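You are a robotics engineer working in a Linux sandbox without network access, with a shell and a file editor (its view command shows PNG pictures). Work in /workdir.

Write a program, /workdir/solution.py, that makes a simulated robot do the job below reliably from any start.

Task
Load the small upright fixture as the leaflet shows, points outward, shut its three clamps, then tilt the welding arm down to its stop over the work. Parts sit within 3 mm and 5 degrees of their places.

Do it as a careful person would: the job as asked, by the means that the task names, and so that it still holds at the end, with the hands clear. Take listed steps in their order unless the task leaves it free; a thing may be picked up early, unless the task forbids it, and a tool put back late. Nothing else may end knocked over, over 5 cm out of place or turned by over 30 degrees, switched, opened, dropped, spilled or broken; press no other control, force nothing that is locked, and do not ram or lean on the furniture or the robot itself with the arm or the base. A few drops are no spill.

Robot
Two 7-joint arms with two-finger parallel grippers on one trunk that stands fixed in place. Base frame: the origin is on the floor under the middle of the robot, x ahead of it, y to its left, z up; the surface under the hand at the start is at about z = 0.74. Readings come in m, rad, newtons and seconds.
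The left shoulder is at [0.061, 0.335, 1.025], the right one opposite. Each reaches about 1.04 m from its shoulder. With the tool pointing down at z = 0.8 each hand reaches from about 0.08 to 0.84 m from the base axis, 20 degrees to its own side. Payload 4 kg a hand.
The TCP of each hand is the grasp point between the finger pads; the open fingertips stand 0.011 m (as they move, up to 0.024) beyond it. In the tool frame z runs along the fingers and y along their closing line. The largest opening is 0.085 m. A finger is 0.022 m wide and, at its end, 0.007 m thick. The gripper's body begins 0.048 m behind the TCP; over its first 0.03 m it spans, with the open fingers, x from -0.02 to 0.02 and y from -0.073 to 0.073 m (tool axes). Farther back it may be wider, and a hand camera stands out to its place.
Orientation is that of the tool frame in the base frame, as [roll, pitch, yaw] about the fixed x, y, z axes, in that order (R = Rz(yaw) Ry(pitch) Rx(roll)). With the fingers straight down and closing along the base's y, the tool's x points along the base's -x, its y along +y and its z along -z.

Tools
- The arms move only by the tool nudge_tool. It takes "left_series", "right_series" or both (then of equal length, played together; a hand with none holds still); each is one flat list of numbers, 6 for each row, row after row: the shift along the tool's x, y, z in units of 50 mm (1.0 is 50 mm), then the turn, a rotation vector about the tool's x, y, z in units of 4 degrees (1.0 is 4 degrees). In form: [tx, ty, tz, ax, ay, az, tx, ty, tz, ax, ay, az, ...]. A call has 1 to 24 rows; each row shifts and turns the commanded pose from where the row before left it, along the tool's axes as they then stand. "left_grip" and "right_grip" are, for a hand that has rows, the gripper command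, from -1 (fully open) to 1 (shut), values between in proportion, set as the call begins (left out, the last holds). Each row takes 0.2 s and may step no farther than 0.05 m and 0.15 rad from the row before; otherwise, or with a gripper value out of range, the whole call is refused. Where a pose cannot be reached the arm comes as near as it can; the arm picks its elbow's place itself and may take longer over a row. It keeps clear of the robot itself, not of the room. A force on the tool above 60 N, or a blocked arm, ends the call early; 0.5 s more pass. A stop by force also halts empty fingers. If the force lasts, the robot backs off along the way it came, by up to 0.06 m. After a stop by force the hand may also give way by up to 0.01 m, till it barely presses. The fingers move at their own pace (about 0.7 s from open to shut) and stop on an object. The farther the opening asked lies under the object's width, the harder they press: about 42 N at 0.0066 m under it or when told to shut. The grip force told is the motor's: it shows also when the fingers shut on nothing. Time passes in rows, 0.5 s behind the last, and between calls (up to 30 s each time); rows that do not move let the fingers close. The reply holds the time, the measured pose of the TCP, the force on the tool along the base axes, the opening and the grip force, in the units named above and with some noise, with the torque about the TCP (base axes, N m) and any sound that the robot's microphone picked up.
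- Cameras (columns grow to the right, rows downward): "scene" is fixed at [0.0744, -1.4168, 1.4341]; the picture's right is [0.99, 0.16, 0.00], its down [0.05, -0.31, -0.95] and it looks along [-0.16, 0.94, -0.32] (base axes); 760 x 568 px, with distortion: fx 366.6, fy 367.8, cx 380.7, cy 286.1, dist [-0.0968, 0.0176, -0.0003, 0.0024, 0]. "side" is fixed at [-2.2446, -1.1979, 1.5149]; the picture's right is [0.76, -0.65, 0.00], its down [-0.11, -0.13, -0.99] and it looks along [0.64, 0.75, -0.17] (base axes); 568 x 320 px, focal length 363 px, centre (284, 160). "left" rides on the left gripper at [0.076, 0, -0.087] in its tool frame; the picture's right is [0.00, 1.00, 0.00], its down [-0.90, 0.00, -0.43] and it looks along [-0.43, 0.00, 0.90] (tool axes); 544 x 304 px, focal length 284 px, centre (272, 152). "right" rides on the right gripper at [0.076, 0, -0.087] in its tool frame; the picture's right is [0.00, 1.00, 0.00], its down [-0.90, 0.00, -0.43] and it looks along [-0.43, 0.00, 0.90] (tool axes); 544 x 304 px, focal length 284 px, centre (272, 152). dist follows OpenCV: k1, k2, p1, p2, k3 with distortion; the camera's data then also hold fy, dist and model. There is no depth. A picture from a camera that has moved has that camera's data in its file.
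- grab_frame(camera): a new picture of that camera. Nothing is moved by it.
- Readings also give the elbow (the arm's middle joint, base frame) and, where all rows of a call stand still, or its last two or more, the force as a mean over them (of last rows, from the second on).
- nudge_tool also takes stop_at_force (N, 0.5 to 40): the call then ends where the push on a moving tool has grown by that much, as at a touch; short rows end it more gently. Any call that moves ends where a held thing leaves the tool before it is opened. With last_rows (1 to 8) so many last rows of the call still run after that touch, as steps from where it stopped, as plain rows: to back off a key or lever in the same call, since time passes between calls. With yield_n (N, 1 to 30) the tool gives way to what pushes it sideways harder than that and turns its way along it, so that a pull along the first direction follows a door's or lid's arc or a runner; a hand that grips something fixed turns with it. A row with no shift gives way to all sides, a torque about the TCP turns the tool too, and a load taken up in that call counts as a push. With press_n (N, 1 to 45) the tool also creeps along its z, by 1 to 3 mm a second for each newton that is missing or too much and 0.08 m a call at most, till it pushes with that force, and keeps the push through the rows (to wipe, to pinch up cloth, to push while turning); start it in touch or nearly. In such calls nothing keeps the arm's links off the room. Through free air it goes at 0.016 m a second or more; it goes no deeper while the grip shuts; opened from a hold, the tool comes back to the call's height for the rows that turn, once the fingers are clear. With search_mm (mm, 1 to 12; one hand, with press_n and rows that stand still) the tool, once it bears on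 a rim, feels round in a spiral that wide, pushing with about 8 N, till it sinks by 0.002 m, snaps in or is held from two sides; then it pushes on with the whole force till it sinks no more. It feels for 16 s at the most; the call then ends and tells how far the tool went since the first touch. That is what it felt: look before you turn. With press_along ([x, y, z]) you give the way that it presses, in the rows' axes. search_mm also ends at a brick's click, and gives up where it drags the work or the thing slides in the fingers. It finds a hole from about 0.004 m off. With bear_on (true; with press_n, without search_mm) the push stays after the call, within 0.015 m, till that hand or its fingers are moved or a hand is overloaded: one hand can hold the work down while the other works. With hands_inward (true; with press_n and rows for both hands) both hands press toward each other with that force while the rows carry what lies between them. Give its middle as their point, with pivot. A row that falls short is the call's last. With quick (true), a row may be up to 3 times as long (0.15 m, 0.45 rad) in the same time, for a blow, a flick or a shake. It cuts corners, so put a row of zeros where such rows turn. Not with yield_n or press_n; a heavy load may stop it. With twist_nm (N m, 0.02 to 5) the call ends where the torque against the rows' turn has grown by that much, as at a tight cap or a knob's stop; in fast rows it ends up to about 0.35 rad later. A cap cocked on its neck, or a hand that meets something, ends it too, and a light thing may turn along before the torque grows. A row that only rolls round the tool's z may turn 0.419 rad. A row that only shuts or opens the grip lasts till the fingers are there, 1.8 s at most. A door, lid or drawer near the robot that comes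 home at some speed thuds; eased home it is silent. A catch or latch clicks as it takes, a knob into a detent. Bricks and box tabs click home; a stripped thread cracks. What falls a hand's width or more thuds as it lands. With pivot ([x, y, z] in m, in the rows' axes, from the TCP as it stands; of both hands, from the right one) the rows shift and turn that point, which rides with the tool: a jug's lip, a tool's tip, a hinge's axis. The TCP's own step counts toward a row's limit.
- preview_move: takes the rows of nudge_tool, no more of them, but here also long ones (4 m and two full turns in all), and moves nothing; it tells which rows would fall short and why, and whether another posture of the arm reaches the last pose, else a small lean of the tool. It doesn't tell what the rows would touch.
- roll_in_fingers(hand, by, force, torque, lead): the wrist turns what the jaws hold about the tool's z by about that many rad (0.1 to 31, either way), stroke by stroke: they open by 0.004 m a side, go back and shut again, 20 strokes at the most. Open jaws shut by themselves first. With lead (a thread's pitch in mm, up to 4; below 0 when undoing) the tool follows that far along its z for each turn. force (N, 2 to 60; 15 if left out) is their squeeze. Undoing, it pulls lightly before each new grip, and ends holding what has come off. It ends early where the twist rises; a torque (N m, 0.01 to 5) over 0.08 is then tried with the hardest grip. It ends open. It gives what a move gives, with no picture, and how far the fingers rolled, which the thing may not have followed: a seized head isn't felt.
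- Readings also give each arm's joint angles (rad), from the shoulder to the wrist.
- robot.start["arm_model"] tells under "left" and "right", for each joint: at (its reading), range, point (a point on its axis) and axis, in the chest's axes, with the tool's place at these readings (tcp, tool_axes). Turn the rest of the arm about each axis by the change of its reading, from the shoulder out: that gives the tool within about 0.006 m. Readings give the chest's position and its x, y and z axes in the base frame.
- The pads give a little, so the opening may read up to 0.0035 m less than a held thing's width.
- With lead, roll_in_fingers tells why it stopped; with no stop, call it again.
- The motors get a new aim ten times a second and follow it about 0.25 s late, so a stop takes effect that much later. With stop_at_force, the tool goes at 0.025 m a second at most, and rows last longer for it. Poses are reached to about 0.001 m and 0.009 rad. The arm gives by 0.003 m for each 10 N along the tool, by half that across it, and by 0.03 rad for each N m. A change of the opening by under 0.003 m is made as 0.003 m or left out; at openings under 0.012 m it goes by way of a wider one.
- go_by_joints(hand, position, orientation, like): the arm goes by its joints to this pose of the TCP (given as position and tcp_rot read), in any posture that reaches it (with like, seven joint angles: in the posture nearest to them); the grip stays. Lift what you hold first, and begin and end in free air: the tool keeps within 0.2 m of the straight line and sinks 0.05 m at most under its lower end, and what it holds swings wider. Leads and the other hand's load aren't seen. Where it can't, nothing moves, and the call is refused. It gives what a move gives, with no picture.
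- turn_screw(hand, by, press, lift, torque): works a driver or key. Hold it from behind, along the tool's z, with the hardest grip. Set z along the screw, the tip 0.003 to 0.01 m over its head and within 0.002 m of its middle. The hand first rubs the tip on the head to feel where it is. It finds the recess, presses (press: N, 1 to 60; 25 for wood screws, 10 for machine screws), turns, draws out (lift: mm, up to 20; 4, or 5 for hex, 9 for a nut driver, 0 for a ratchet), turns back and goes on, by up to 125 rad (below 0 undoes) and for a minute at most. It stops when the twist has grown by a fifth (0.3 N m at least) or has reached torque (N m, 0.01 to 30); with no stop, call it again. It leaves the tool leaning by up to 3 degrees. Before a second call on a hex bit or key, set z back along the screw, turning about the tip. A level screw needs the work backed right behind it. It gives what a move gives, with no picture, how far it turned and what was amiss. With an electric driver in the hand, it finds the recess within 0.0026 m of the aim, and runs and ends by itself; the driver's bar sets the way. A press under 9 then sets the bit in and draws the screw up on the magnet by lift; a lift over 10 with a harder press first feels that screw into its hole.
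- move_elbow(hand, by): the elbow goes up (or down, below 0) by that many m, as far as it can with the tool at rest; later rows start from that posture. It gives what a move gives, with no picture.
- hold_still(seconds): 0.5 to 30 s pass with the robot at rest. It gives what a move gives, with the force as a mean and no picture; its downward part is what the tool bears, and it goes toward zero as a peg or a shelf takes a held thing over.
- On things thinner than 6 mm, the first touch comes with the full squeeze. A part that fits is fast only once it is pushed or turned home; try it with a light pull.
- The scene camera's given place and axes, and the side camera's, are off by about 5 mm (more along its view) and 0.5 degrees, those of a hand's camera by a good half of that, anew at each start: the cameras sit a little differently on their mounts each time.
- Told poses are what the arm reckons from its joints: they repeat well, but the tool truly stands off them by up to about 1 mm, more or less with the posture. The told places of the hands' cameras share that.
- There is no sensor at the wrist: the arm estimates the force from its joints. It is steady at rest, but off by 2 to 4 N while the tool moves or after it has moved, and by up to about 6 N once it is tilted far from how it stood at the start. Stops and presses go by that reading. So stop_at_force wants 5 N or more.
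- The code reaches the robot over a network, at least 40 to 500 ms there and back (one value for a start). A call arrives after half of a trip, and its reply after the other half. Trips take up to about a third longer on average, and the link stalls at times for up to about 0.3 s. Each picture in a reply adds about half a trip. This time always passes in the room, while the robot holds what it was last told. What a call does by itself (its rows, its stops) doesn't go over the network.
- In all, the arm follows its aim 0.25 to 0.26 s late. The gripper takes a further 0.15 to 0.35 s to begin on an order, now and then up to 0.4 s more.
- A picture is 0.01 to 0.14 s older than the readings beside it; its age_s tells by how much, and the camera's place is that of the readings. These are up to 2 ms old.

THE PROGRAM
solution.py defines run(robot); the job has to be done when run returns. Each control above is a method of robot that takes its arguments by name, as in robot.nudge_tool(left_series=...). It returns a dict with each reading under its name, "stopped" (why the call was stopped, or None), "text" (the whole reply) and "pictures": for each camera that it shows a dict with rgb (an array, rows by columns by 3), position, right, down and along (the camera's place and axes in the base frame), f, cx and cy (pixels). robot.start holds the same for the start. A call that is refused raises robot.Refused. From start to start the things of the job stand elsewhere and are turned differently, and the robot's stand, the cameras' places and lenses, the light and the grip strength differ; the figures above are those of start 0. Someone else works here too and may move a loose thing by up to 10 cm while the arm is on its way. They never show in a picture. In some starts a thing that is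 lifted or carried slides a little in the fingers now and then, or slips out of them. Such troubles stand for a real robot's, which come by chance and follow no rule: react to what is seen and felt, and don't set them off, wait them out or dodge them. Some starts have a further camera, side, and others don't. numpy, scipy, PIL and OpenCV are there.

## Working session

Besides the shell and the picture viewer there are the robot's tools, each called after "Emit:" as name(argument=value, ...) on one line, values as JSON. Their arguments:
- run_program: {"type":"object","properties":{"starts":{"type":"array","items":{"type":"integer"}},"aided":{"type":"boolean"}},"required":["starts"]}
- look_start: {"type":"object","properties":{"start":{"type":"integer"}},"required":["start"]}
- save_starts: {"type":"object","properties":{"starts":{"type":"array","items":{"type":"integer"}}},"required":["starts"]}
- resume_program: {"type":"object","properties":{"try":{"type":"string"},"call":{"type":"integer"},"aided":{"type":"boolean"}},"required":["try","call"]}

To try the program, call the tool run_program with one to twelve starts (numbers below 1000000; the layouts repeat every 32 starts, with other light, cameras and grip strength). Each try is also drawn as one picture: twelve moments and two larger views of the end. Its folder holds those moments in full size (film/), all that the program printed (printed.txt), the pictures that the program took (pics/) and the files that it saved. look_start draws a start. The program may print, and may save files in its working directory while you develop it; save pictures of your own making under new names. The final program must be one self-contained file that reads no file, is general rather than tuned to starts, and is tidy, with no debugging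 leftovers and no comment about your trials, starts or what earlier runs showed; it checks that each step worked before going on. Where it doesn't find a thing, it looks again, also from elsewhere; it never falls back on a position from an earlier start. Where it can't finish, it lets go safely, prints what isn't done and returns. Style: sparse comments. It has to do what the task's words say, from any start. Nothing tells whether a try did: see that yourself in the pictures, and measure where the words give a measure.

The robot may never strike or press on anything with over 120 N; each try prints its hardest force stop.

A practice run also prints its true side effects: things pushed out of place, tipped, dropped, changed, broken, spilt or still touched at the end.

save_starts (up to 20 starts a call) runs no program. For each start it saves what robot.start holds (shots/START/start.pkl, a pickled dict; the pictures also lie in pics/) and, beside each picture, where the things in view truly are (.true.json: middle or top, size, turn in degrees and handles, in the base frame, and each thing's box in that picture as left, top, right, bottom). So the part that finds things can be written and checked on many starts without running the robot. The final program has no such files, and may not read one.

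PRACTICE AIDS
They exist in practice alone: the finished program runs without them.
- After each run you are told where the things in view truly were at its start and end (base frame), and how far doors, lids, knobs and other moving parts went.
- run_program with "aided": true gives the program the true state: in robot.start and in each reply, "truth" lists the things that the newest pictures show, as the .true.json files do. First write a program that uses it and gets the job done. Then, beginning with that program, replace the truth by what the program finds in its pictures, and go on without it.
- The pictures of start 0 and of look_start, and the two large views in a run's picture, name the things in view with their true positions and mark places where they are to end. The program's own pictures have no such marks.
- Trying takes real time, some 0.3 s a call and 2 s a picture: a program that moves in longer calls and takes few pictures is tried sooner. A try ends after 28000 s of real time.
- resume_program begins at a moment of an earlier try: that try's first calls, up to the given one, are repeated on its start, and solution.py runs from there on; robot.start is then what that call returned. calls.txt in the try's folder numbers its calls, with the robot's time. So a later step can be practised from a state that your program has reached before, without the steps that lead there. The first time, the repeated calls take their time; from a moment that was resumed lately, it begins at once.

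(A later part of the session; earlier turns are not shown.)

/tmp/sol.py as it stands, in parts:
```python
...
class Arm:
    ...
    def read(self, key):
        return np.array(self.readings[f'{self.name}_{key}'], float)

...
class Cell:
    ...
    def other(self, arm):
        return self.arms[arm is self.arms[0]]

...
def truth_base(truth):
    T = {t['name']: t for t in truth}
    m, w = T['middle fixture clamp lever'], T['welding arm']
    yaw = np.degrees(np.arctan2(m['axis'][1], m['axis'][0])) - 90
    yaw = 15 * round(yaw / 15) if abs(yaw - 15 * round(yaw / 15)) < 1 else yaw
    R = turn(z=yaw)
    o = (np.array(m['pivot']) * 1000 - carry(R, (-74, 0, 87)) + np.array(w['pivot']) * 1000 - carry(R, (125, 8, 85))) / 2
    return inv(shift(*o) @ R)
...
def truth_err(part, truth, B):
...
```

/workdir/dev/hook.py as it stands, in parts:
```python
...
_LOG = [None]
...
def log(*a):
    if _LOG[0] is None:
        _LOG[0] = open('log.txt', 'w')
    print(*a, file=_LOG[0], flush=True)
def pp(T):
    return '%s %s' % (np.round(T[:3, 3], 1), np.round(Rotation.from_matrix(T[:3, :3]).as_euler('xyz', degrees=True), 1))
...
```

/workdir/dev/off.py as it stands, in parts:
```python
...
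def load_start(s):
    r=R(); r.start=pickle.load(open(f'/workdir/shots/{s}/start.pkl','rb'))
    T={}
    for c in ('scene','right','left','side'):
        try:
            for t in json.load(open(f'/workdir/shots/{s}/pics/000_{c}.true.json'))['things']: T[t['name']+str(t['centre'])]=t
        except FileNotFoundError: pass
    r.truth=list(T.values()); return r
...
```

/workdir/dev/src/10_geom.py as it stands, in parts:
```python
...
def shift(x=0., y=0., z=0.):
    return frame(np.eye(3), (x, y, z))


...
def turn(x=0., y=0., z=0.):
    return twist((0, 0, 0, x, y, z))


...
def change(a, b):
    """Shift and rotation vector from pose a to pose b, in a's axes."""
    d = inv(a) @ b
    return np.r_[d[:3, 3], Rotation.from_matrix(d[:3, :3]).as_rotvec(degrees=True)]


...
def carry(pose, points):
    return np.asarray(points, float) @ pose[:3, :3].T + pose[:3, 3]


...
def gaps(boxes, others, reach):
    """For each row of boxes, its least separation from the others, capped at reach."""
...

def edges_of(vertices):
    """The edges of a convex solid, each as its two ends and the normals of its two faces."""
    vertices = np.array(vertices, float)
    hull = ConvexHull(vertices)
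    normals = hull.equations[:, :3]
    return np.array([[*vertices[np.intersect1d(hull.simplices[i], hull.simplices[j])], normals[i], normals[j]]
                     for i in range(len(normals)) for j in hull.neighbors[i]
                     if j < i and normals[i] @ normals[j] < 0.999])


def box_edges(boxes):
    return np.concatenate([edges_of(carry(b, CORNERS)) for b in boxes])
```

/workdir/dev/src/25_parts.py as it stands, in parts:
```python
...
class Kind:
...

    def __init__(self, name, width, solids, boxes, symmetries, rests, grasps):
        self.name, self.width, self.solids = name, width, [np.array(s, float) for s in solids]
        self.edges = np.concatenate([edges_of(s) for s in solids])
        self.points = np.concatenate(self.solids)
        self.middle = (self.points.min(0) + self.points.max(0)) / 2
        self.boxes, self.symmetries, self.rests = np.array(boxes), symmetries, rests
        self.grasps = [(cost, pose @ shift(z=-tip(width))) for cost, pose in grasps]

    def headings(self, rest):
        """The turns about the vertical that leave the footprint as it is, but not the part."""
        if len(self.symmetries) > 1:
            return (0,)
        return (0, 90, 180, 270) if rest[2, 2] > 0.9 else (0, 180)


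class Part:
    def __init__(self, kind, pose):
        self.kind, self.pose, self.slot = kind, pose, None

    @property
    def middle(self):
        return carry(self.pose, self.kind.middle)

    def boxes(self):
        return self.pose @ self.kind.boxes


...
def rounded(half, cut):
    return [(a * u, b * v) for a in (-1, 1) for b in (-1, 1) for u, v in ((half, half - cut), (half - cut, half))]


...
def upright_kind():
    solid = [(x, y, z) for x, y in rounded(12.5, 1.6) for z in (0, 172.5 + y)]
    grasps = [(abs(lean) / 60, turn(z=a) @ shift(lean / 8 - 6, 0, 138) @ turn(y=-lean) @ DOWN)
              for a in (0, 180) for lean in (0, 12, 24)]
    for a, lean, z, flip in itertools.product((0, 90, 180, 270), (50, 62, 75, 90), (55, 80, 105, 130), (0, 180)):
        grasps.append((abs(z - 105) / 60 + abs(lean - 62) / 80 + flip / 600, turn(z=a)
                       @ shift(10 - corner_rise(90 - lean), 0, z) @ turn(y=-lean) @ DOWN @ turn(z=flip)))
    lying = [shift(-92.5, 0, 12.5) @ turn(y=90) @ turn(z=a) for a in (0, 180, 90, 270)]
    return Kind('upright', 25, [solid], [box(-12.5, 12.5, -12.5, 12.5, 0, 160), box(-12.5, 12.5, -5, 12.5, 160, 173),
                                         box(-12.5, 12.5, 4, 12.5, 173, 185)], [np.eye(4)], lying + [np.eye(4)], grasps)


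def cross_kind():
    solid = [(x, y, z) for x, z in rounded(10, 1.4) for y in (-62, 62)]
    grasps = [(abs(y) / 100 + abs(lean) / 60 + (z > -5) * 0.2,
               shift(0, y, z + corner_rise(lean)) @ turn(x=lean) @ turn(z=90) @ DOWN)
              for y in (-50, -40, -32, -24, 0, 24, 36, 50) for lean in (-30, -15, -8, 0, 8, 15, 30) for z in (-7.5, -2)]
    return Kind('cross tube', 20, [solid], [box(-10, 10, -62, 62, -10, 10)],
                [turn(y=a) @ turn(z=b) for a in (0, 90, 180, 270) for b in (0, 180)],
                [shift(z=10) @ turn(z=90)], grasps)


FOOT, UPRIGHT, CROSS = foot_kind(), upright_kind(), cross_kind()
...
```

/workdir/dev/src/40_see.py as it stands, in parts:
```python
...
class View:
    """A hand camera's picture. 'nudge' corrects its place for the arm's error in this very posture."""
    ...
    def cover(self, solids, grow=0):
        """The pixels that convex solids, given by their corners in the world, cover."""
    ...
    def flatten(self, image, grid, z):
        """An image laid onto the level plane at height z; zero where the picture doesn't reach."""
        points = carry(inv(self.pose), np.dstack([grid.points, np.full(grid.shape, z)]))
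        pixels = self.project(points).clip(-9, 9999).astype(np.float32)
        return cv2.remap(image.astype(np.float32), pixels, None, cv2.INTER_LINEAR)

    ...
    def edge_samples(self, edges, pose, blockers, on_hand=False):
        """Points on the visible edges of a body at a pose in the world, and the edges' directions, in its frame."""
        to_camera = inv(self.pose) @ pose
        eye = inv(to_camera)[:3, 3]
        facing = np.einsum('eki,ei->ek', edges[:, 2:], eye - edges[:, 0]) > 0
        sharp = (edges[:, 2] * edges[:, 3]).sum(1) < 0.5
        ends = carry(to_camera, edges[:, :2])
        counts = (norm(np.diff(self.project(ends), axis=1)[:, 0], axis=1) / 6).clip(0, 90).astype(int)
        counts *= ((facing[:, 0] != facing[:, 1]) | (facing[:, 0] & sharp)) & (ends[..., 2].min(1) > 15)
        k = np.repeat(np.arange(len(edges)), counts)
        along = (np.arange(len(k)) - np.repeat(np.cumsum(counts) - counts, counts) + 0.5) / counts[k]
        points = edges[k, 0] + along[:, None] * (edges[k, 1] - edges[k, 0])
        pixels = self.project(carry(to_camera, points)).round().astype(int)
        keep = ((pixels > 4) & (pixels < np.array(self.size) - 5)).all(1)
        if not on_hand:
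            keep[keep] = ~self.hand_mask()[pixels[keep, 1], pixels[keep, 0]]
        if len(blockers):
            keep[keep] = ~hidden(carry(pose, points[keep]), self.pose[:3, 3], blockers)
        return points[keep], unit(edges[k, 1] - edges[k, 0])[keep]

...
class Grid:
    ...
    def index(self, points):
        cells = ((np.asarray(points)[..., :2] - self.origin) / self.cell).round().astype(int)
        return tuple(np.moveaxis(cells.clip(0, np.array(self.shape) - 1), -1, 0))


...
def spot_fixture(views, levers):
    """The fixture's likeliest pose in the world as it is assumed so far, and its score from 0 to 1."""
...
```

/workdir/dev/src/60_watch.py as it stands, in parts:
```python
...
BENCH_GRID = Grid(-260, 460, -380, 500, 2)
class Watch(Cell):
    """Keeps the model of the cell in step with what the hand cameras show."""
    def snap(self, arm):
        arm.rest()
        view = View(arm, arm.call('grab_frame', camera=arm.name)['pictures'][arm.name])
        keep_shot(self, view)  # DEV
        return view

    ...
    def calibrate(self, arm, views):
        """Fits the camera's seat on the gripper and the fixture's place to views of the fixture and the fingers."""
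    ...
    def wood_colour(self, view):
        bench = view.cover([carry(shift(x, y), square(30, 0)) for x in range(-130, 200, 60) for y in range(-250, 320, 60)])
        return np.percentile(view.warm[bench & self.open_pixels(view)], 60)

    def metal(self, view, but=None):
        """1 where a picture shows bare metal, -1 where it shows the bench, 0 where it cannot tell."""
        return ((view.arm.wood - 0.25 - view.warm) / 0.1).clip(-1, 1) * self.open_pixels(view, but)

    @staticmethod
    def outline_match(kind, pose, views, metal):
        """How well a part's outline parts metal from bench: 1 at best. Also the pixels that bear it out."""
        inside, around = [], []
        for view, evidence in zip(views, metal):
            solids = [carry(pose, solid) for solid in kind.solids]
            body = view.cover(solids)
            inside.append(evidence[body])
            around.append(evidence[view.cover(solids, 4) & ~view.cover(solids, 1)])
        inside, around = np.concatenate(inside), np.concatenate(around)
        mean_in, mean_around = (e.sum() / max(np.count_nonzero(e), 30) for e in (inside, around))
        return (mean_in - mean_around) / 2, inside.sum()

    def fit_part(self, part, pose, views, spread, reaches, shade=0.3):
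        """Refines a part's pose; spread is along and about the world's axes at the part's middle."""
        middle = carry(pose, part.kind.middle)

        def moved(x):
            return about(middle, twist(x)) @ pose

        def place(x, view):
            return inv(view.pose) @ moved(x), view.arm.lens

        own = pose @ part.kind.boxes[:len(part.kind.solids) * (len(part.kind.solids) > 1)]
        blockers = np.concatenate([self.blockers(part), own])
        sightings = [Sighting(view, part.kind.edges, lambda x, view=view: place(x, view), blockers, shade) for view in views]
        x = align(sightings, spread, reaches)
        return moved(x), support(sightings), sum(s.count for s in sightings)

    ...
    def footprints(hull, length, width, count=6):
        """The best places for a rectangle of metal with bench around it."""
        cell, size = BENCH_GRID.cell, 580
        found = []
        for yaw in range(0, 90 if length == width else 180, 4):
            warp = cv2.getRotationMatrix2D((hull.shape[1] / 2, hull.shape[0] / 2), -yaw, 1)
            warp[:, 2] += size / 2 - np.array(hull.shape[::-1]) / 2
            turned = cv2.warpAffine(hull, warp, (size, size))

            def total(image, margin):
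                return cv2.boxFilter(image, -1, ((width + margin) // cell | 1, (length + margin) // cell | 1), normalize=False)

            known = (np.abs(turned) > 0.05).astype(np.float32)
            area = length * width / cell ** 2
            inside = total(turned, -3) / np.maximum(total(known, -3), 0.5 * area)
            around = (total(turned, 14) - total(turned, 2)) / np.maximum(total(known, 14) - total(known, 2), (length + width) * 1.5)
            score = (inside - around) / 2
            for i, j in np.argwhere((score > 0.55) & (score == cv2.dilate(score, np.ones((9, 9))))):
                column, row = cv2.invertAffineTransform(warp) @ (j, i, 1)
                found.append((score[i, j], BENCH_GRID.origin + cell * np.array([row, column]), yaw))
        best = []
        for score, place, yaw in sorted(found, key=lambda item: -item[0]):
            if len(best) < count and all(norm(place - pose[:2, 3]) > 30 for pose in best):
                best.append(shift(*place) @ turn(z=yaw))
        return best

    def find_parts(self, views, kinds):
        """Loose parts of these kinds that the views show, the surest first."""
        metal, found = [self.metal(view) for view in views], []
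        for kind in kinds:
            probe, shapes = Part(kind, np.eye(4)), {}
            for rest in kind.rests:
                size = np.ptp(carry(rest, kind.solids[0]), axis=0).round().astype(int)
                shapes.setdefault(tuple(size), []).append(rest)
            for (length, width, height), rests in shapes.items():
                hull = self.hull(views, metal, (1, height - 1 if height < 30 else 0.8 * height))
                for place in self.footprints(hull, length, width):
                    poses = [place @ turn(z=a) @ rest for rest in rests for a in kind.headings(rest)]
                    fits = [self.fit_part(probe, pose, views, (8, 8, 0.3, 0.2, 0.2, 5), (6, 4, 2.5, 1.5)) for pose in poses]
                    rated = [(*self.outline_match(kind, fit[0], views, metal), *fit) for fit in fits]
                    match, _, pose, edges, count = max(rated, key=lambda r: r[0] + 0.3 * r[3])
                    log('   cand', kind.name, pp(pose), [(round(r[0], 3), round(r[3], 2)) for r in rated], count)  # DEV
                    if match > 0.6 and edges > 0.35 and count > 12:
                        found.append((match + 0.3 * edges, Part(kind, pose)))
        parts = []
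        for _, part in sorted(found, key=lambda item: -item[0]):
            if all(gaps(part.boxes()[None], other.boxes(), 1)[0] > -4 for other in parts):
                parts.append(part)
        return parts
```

View /tmp/a.png

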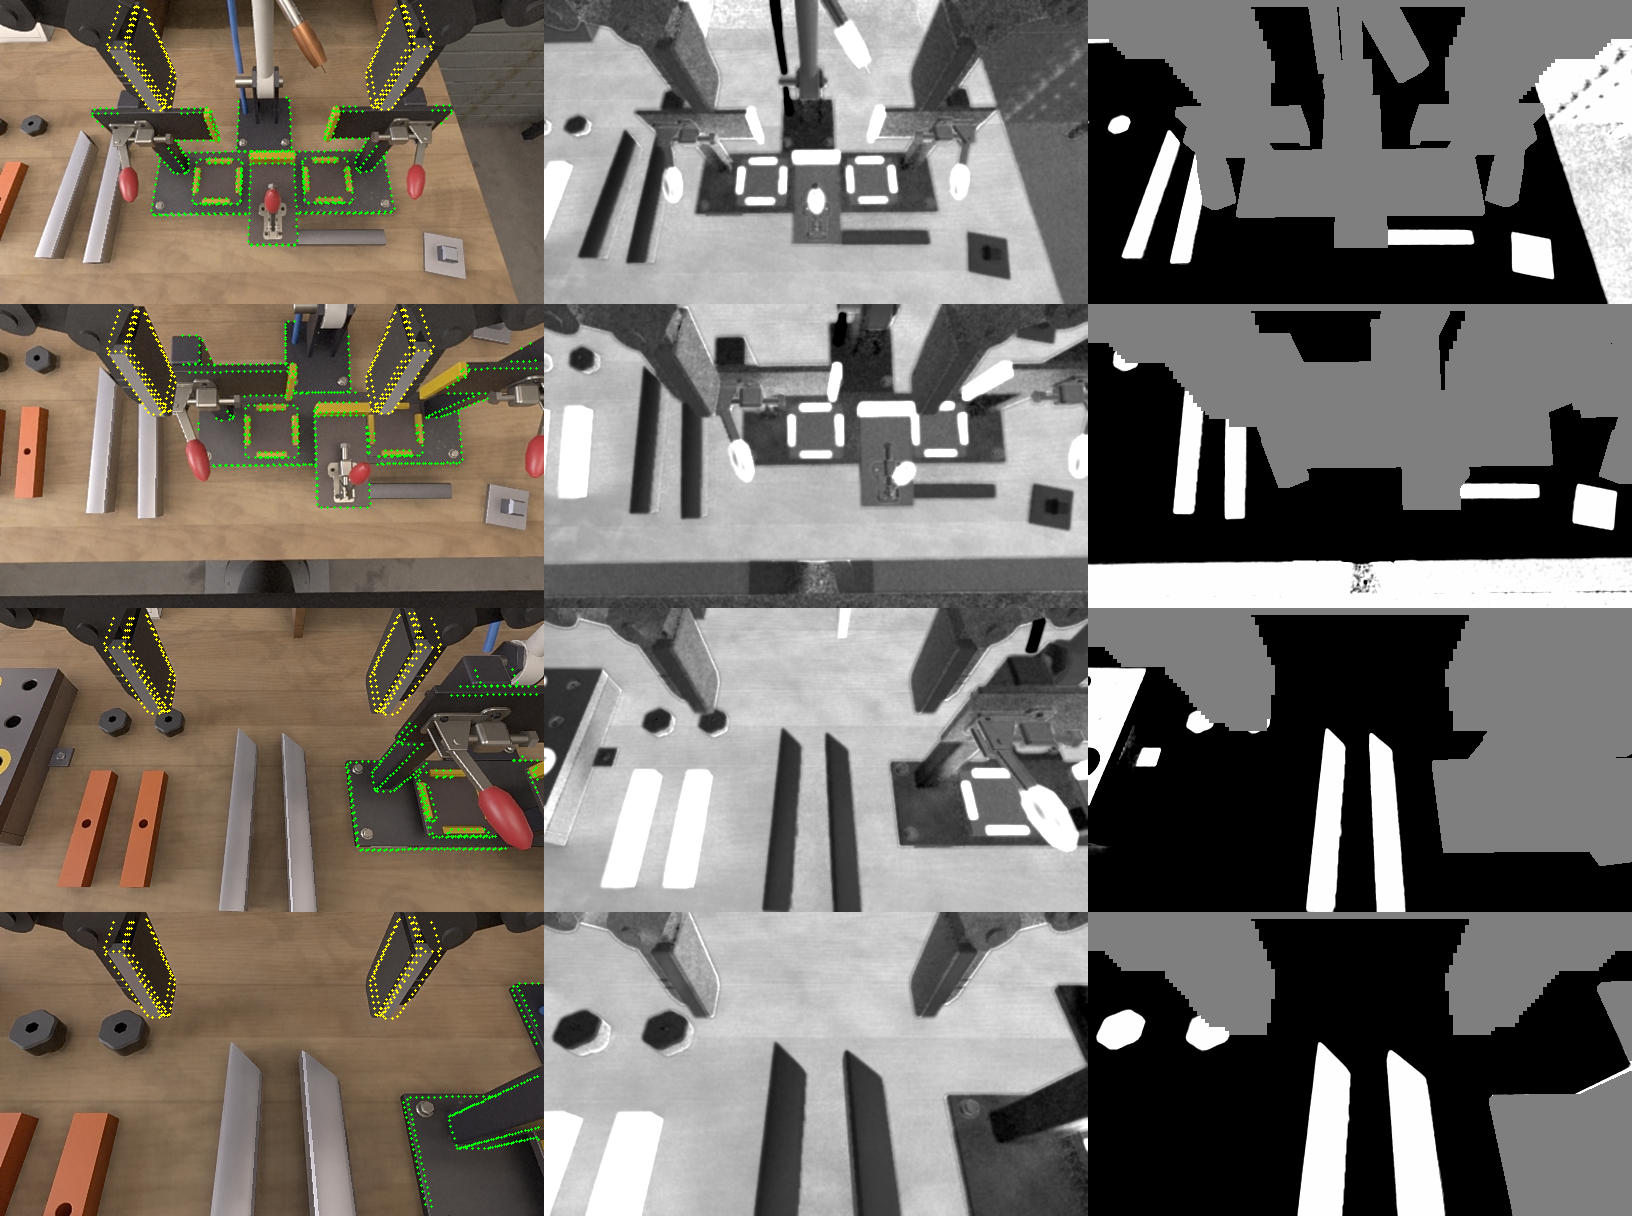

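```bash
cd /workdir/dev/src
python - <<'EOF'
p='10_geom.py'; s=open(p).read()
old=s[s.index("def edges_of"):s.index("def box_edges")]
new='''def edges_of(vertices, outline=True):
    """A convex solid's edges: two ends, two face normals, and whether each shows as an outline and as a crease."""
    vertices = np.array(vertices, float)
    hull = ConvexHull(vertices)
    normals = hull.equations[:, :3]
    return np.array([[*vertices[np.intersect1d(hull.simplices[i], hull.simplices[j])], normals[i], normals[j],
                      (outline, normals[i] @ normals[j] < 0.5, 0)]
                     for i in range(len(normals)) for j in hull.neighbors[i]
                     if j < i and normals[i] @ normals[j] < 0.999])


'''
open(p,'w').write(s.replace(old,new))
p='40_see.py'; s=open(p).read()
s=s.replace("edges[:, 2:], eye","edges[:, 2:4], eye").replace("        sharp = (edges[:, 2] * edges[:, 3]).sum(1) < 0.5\n","        shows = np.where(facing.all(1), edges[:, 4, 1], facing.any(1) * edges[:, 4, 0]) > 0\n")
s=s.replace("((facing[:, 0] != facing[:, 1]) | (facing[:, 0] & sharp)) & (ends","shows & (ends")
open(p,'w').write(s)
p='25_parts.py'; s=open(p).read()
s=s.replace("def __init__(self, name, width, solids, boxes, symmetries, rests, grasps):","def __init__(self, name, width, solids, boxes, symmetries, rests, grasps, core=None):")
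s=s.replace("        self.points = np.concatenate(self.solids)\n","""        if core is not None:
            creases = edges_of(core, outline=False)
            self.edges = np.concatenate([self.edges, creases[norm(creases[:, 0] - creases[:, 1], axis=1) > 50]])
        self.points = np.concatenate(self.solids)
""")
s=s.replace("""    solid = [(x, y, z) for x, y in rounded(12.5, 1.6) for z in (0, 172.5 + y)]
""","""    solid, core = ([(x, y, z) for x, y in section for z in (0, 172.5 + y)] for section in (rounded(12.5, 1.6), rounded(11.7, 0)))
""").replace("lying + [np.eye(4)], grasps)","lying + [np.eye(4)], grasps, core)")
s=s.replace("""    solid = [(x, y, z) for x, z in rounded(10, 1.4) for y in (-62, 62)]
""","""    solid, core = ([(x, y, z) for x, z in section for y in (-62, 62)] for section in (rounded(10, 1.4), rounded(9.3, 0)))
""").replace("turn(z=90)], grasps)","turn(z=90)], grasps, core)")
s=s.replace("return [(a * u, b * v) for a in (-1, 1) for b in (-1, 1) for u, v in ((half, half - cut), (half - cut, half))]","return [(a * u, b * v) for a in (-1, 1) for b in (-1, 1) for u, v in {(half, half - cut), (half - cut, half)}]")
open(p,'w').write(s)
p='60_watch.py'; s=open(p).read()
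old=s[s.index("    @staticmethod\n    def outline_match"):s.index("    def fit_part")]
new='''    @staticmethod
    def outline_match(kind, pose, views, metal):
        """How well a lying part's top shows as metal with bench around it, 1 at best; its sides mirror the bench."""
        solids = [carry(pose, solid) for solid in kind.solids]
        top = solids[0][solids[0][:, 2] > solids[0][:, 2].max() - 1]
        inside = np.concatenate([e[view.cover([top])] for view, e in zip(views, metal)])
        around = np.concatenate([e[view.cover(solids, 4) & ~view.cover(solids, 1)] for view, e in zip(views, metal)])
        return (inside.sum() / max(np.count_nonzero(inside), 30) - around.sum() / max(np.count_nonzero(around), 30)) / 2

'''
s=s.replace(old,new)
old=s[s.index("    def find_parts"):]
new='''    def find_lying(self, views, kinds):
        """Parts of these kinds that the views show lying on the bench, the surest first."""
        metal, found = [self.metal(view) for view in views], []
        for kind in kinds:
            probe = Part(kind, np.eye(4))
            length, width, height = np.ptp(carry(kind.rests[0], kind.solids[0]), axis=0).round().astype(int)
            for place in self.footprints(self.hull(views, metal, height), length - 12 * (kind is UPRIGHT), width):
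                poses = [place @ rest for rest in kind.rests]
                fits = [self.fit_part(probe, pose, views, (8, 8, 0.3, 0.2, 0.2, 5), (6, 4, 2.5, 1.5)) for pose in poses]
                rated = [(self.outline_match(kind, fit[0], views, metal), *fit) for fit in fits]
                match, pose, edges, count = max(rated, key=lambda r: r[0] + 0.3 * r[2])
                log('   cand', kind.name, pp(pose), [(round(r[0], 2), round(r[2], 2)) for r in rated], count)  # DEV
                if match > 0.7 and edges > 0.35 and count > 12:
                    found.append((match + 0.3 * edges, Part(kind, pose)))
        parts = []
        for _, part in sorted(found, key=lambda item: -item[0]):
            if all(gaps(part.boxes()[None], other.boxes(), 1)[0] > -4 for other in parts):
                parts.append(part)
        return parts
'''
s=s.replace(old,new)
old=s[s.index("    @staticmethod\n    def hull"):s.index("    @staticmethod\n    def footprints")]
new='''    @staticmethod
    def hull(views, metal, height):
        """A map of the bench at some height: 1 where the views show metal, -1 where they show the bench."""
        layers = np.array([view.flatten(e, BENCH_GRID, height) for view, e in zip(views, metal)])
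        return (layers.sum(0) / np.maximum((np.abs(layers) > 0.05).sum(0), 1)).astype(np.float32)

'''
s=s.replace(old,new).replace("score > 0.55","score > 0.62")
open(p,'w').write(s)
p='25_parts.py'; s=open(p).read()
old=s[s.index("\n    def headings"):s.index("\n\nclass Part")]
s=s.replace(old,"")
s=s.replace("    lying = [shift(-92.5, 0, 12.5) @ turn(y=90) @ turn(z=a) for a in (0, 180, 90, 270)]","    lying = [turn(z=b) @ shift(-86, 0, 12.5) @ turn(y=90) @ turn(z=a) for a in (0, 180, 90, 270) for b in (0, 180)]").replace("lying + [np.eye(4)]","lying")
open(p,'w').write(s)
EOF
cd /workdir; cat > /tmp/t.py <<'EOF'
import sys; sys.path.insert(0,'dev')
from off import *
import os
if len(sys.argv)<2: sol._LOG[0]=open(os.devnull,'w')
for s in (map(int,sys.argv[1:]) if len(sys.argv)>1 else range(22)):
    r=load_start(s); c=Watch(r); t=time.time()
    V=[View(a,r.start['pictures'][a.name]) for a in c.arms]
    T,sc=spot_fixture(V,c.clamps)
    for a,v in zip(c.arms,V): a.base=a.mean_base=inv(T)@shift(-500,0,-740)
    ok=[c.calibrate(a,[v]) for a,v in zip(c.arms,V)]
    P=c.find_lying(V,[FOOT,UPRIGHT,CROSS])
    B=truth_base(r.truth)
    print(s,ok,[change(B@inv(a.base),np.eye(4)).round(1) for a in c.arms],round(time.time()-t,1))
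    print('    ',*[p.kind.name[0]+str(truth_err(p,r.truth,B).round(0).astype(int)) for p in P])
EOF
python /tmp/t.py
```

```text
0 [True, True] [array([ 1.1, -0.9, -0.1,  0. ,  0. ,  0. ]), array([-0.3, -2.1, -0.5,  0. ,  0. , -0.2])] 2.7
     u[ 1  0  1 -1] f[ 0  0  0 -1] c[ 2  0  0 -1] u[ 0  2  0 -1]
1 [True, True] [array([-0.5,  0. , -0.4, -0. , -0. , -0. ]), array([ 1.2, -0.4, -0.9, -0. , -0. , -0. ])] 2.6
     c[ 1  0  0 -1] u[ 2  1  0 -1] u[ 1  0  0 -1] f[ 0  0  0 -1]
2 [True, True] [array([-3.8,  3.2,  0.4, -0. ,  0. ,  0.2]), array([-0.7,  0.6,  0.4,  0. ,  0. , -0.2])] 2.6
     f[0 0 0 0] u[0 2 0 1] u[0 0 0 0] f[0 1 0 4] c[0 1 0 0] u[-188  137    0   99]
3 [True, True] [array([-1. ,  1.2,  0.4,  0. ,  0. , -0.8]), array([ 0.7,  0.5, -0.8, -0. ,  0. , -0.2])] 2.3
     f[-1  0  0  0] u[ 0  1  0 -1] u[ 0  2  0 -1]
4 [True, True] [array([ 1.2, -1. ,  0.3,  0. ,  0. ,  0. ]), array([ 1.4, -0.9, -0.1,  0. , -0. , -0.1])] 2.6
     f[ 0 -1  0  0] u[0 0 1 0] u[ 0  0  1 -1] f[ 0 -1  0  0] c[ 0 -2  0  0]
5 [True, True] [array([-1.6, -1.8,  0.7, -0. ,  0. ,  0.2]), array([ 1.7, -0.4,  0.1, -0. , -0. ,  0.1])] 3.0
     f[ 1 -1  0  0] u[1 1 0 0] u[1 0 0 0] f[-1  1  0 -1] c[528  65   0   9] c[ 1 -1  0  0]
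6 [True, True] [array([ 0.1, -2.2, -0.1,  0. , -0. , -0.9]), array([-1.3, -0.5,  0.3,  0. , -0. , -0. ])] 3.0
     f[1 0 0 0] u[3 0 1 0] u[1 2 0 0] f[0 0 0 0] c[1 0 0 0]
7 [True, True] [array([ 2.3,  3.1,  0.4, -0. , -0. ,  0.2]), array([ 2.4, -2. ,  0.5,  0. , -0. , -0.4])] 2.4
     f[1 0 0 0] c[0 0 0 0] u[3 1 0 1] u[0 0 0 0]
8 [True, True] [array([ 2.2,  3.7, -0.3,  0. , -0. ,  0.4]), array([ 0.7, -1. , -0.5,  0. ,  0. ,  0.1])] 2.4
     f[0 0 0 0] c[ 0 -1  0  0] u[0 0 0 0] u[-21  -4   0 180]
9 [True, True] [array([-2.3, -4.1,  1. ,  0. ,  0. ,  0.2]), array([ 2.4, -4.3,  1.2, -0. ,  0. , -0.6])] 2.5
     f[1 0 0 0] u[-1 -1  0  0] u[0 0 0 0] c[0 0 0 0] f[ 0 -1  0  0]
10 [True, True] [array([ 0. , -0.9,  0.4,  0. ,  0. , -0.1]), array([ 0.2,  0.3, -0.1, -0. ,  0. , -0. ])] 2.7
     f[0 0 0 0] c[0 0 0 0] u[ 0  1  0 -1] f[-1  0  0  1] u[-1  0  0 -1] u[-129  108    1 -101] u[-191 -339    1   83]
11 [True, True] [array([ 4.4, -2.9, -0.8,  0. ,  0. , -0.8]), array([-3. , -3.3, -1. ,  0. , -0. , -0.4])] 2.6
     c[ 0 -1  0  1] f[0 0 0 0] f[ 1 -1  0 -1] u[0 1 0 0] u[0 1 0 0]
12 [True, True] [array([ 0.5, -1.1, -0.3, -0. ,  0. , -0. ]), array([ 0.5, -0.5, -0.9, -0. ,  0. , -0. ])] 2.7
     f[0 0 0 0] u[1 0 0 0] f[ 0 -1  0 -1] u[ 0  0  0 -1] c[ 0 -1  0  1]
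13 [True, True] [array([-1.2,  1.7,  1.4, -0. ,  0. ,  0.2]), array([-2.3, -1.4,  2. ,  0. ,  0. , -0.4])] 2.8
     f[1 1 0 0] f[ 1  0  0 -2] u[ 0  1  0 -1] u[ 0  1  0 -1] c[1 1 0 0] f[553 231   0  11]
14 [True, True] [array([ 1.9,  0.2, -0.1,  0. , -0. ,  0. ]), array([-1.4, -3.1,  0.7,  0. ,  0. , -0.5])] 2.9
     f[ 0  0  0 -1] u[ 0 -1  0  0] u[-1 -2  0  0] f[-1  1  0 -1] c[ 1 -1  0  0] u[-231  -19    0  -91] u[-231 -231    1  -91]
15 [True, True] [array([-1.2, -2.5, -0.2,  0. , -0. , -0.3]), array([ 2.7, -1.1, -0.5, -0. ,  0. ,  0.5])] 2.8
     f[ 0 -1  0  0] f[0 0 0 0] u[ 1  0  1 -1] u[0 0 1 0] u[-159  -36    0   79] c[-1 -1  0  0] u[-159 -411    0   79]
16 [True, True] [array([ 1.1, -2.9,  0.5,  0. ,  0. , -0.7]), array([ 1. , -1.5,  0.7,  0. ,  0. ,  0.5])] 2.8
     f[ 1 -1  0  0] u[ 1  0  0 -1] u[2 0 0 0] u[-257  -98    0  -80] f[1 0 0 1] c[-1  0  0  0] u[-256 -337    0  -80]
17 [True, True] [array([-4.5,  2.4,  0.1,  0. ,  0. ,  0.4]), array([ 0.9,  0.5, -0.4,  0. , -0. , -0.4])] 2.4
     f[1 0 0 1] u[-1  0  0  0] u[-1 -1  1  0] c[ 0 -1  0 -1] f[-1  1  0  1]
18 [True, True] [array([-2.8,  1.7,  0. ,  0. ,  0. ,  0.6]), array([-3.6, -0.8, -0.1,  0. , -0. , -0.2])] 2.4
     f[ 0  0  0 -1] u[0 1 0 0] u[0 2 0 0] c[-1  1  0 -1] f[-1  0  0 -1]
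19 [True, True] [array([ 0.7, -0.8, -0.5,  0. , -0. ,  0.5]), array([-1.1,  5.9,  0.5,  0. ,  0. ,  0.3])] 2.2
     f[-1  0  0  0] u[0 0 1 0] u[0 2 0 0] f[-1  0  0  0] c[-1  0  0  0]
20 [True, True] [array([ 3.4, -3.1,  0.2, -0. ,  0. , -0.1]), array([-0.9, -1.4, -0.2, -0. , -0. , -0.2])] 2.3
     u[0 0 0 0] f[1 0 0 0] c[0 0 0 0] u[ 1 -1  1 -1] f[ 0  0  0 -2]
21 [True, True] [array([ 1.1, -1. , -0.2, -0. ,  0. ,  0.1]), array([-4.5,  1.2, -0. , -0. ,  0. , -0.8])] 2.9
     u[ 1  1  0 -1] f[1 0 0 0] u[3 0 1 0] f[ 1 -1  0 -1] c[0 0 0 0]
```

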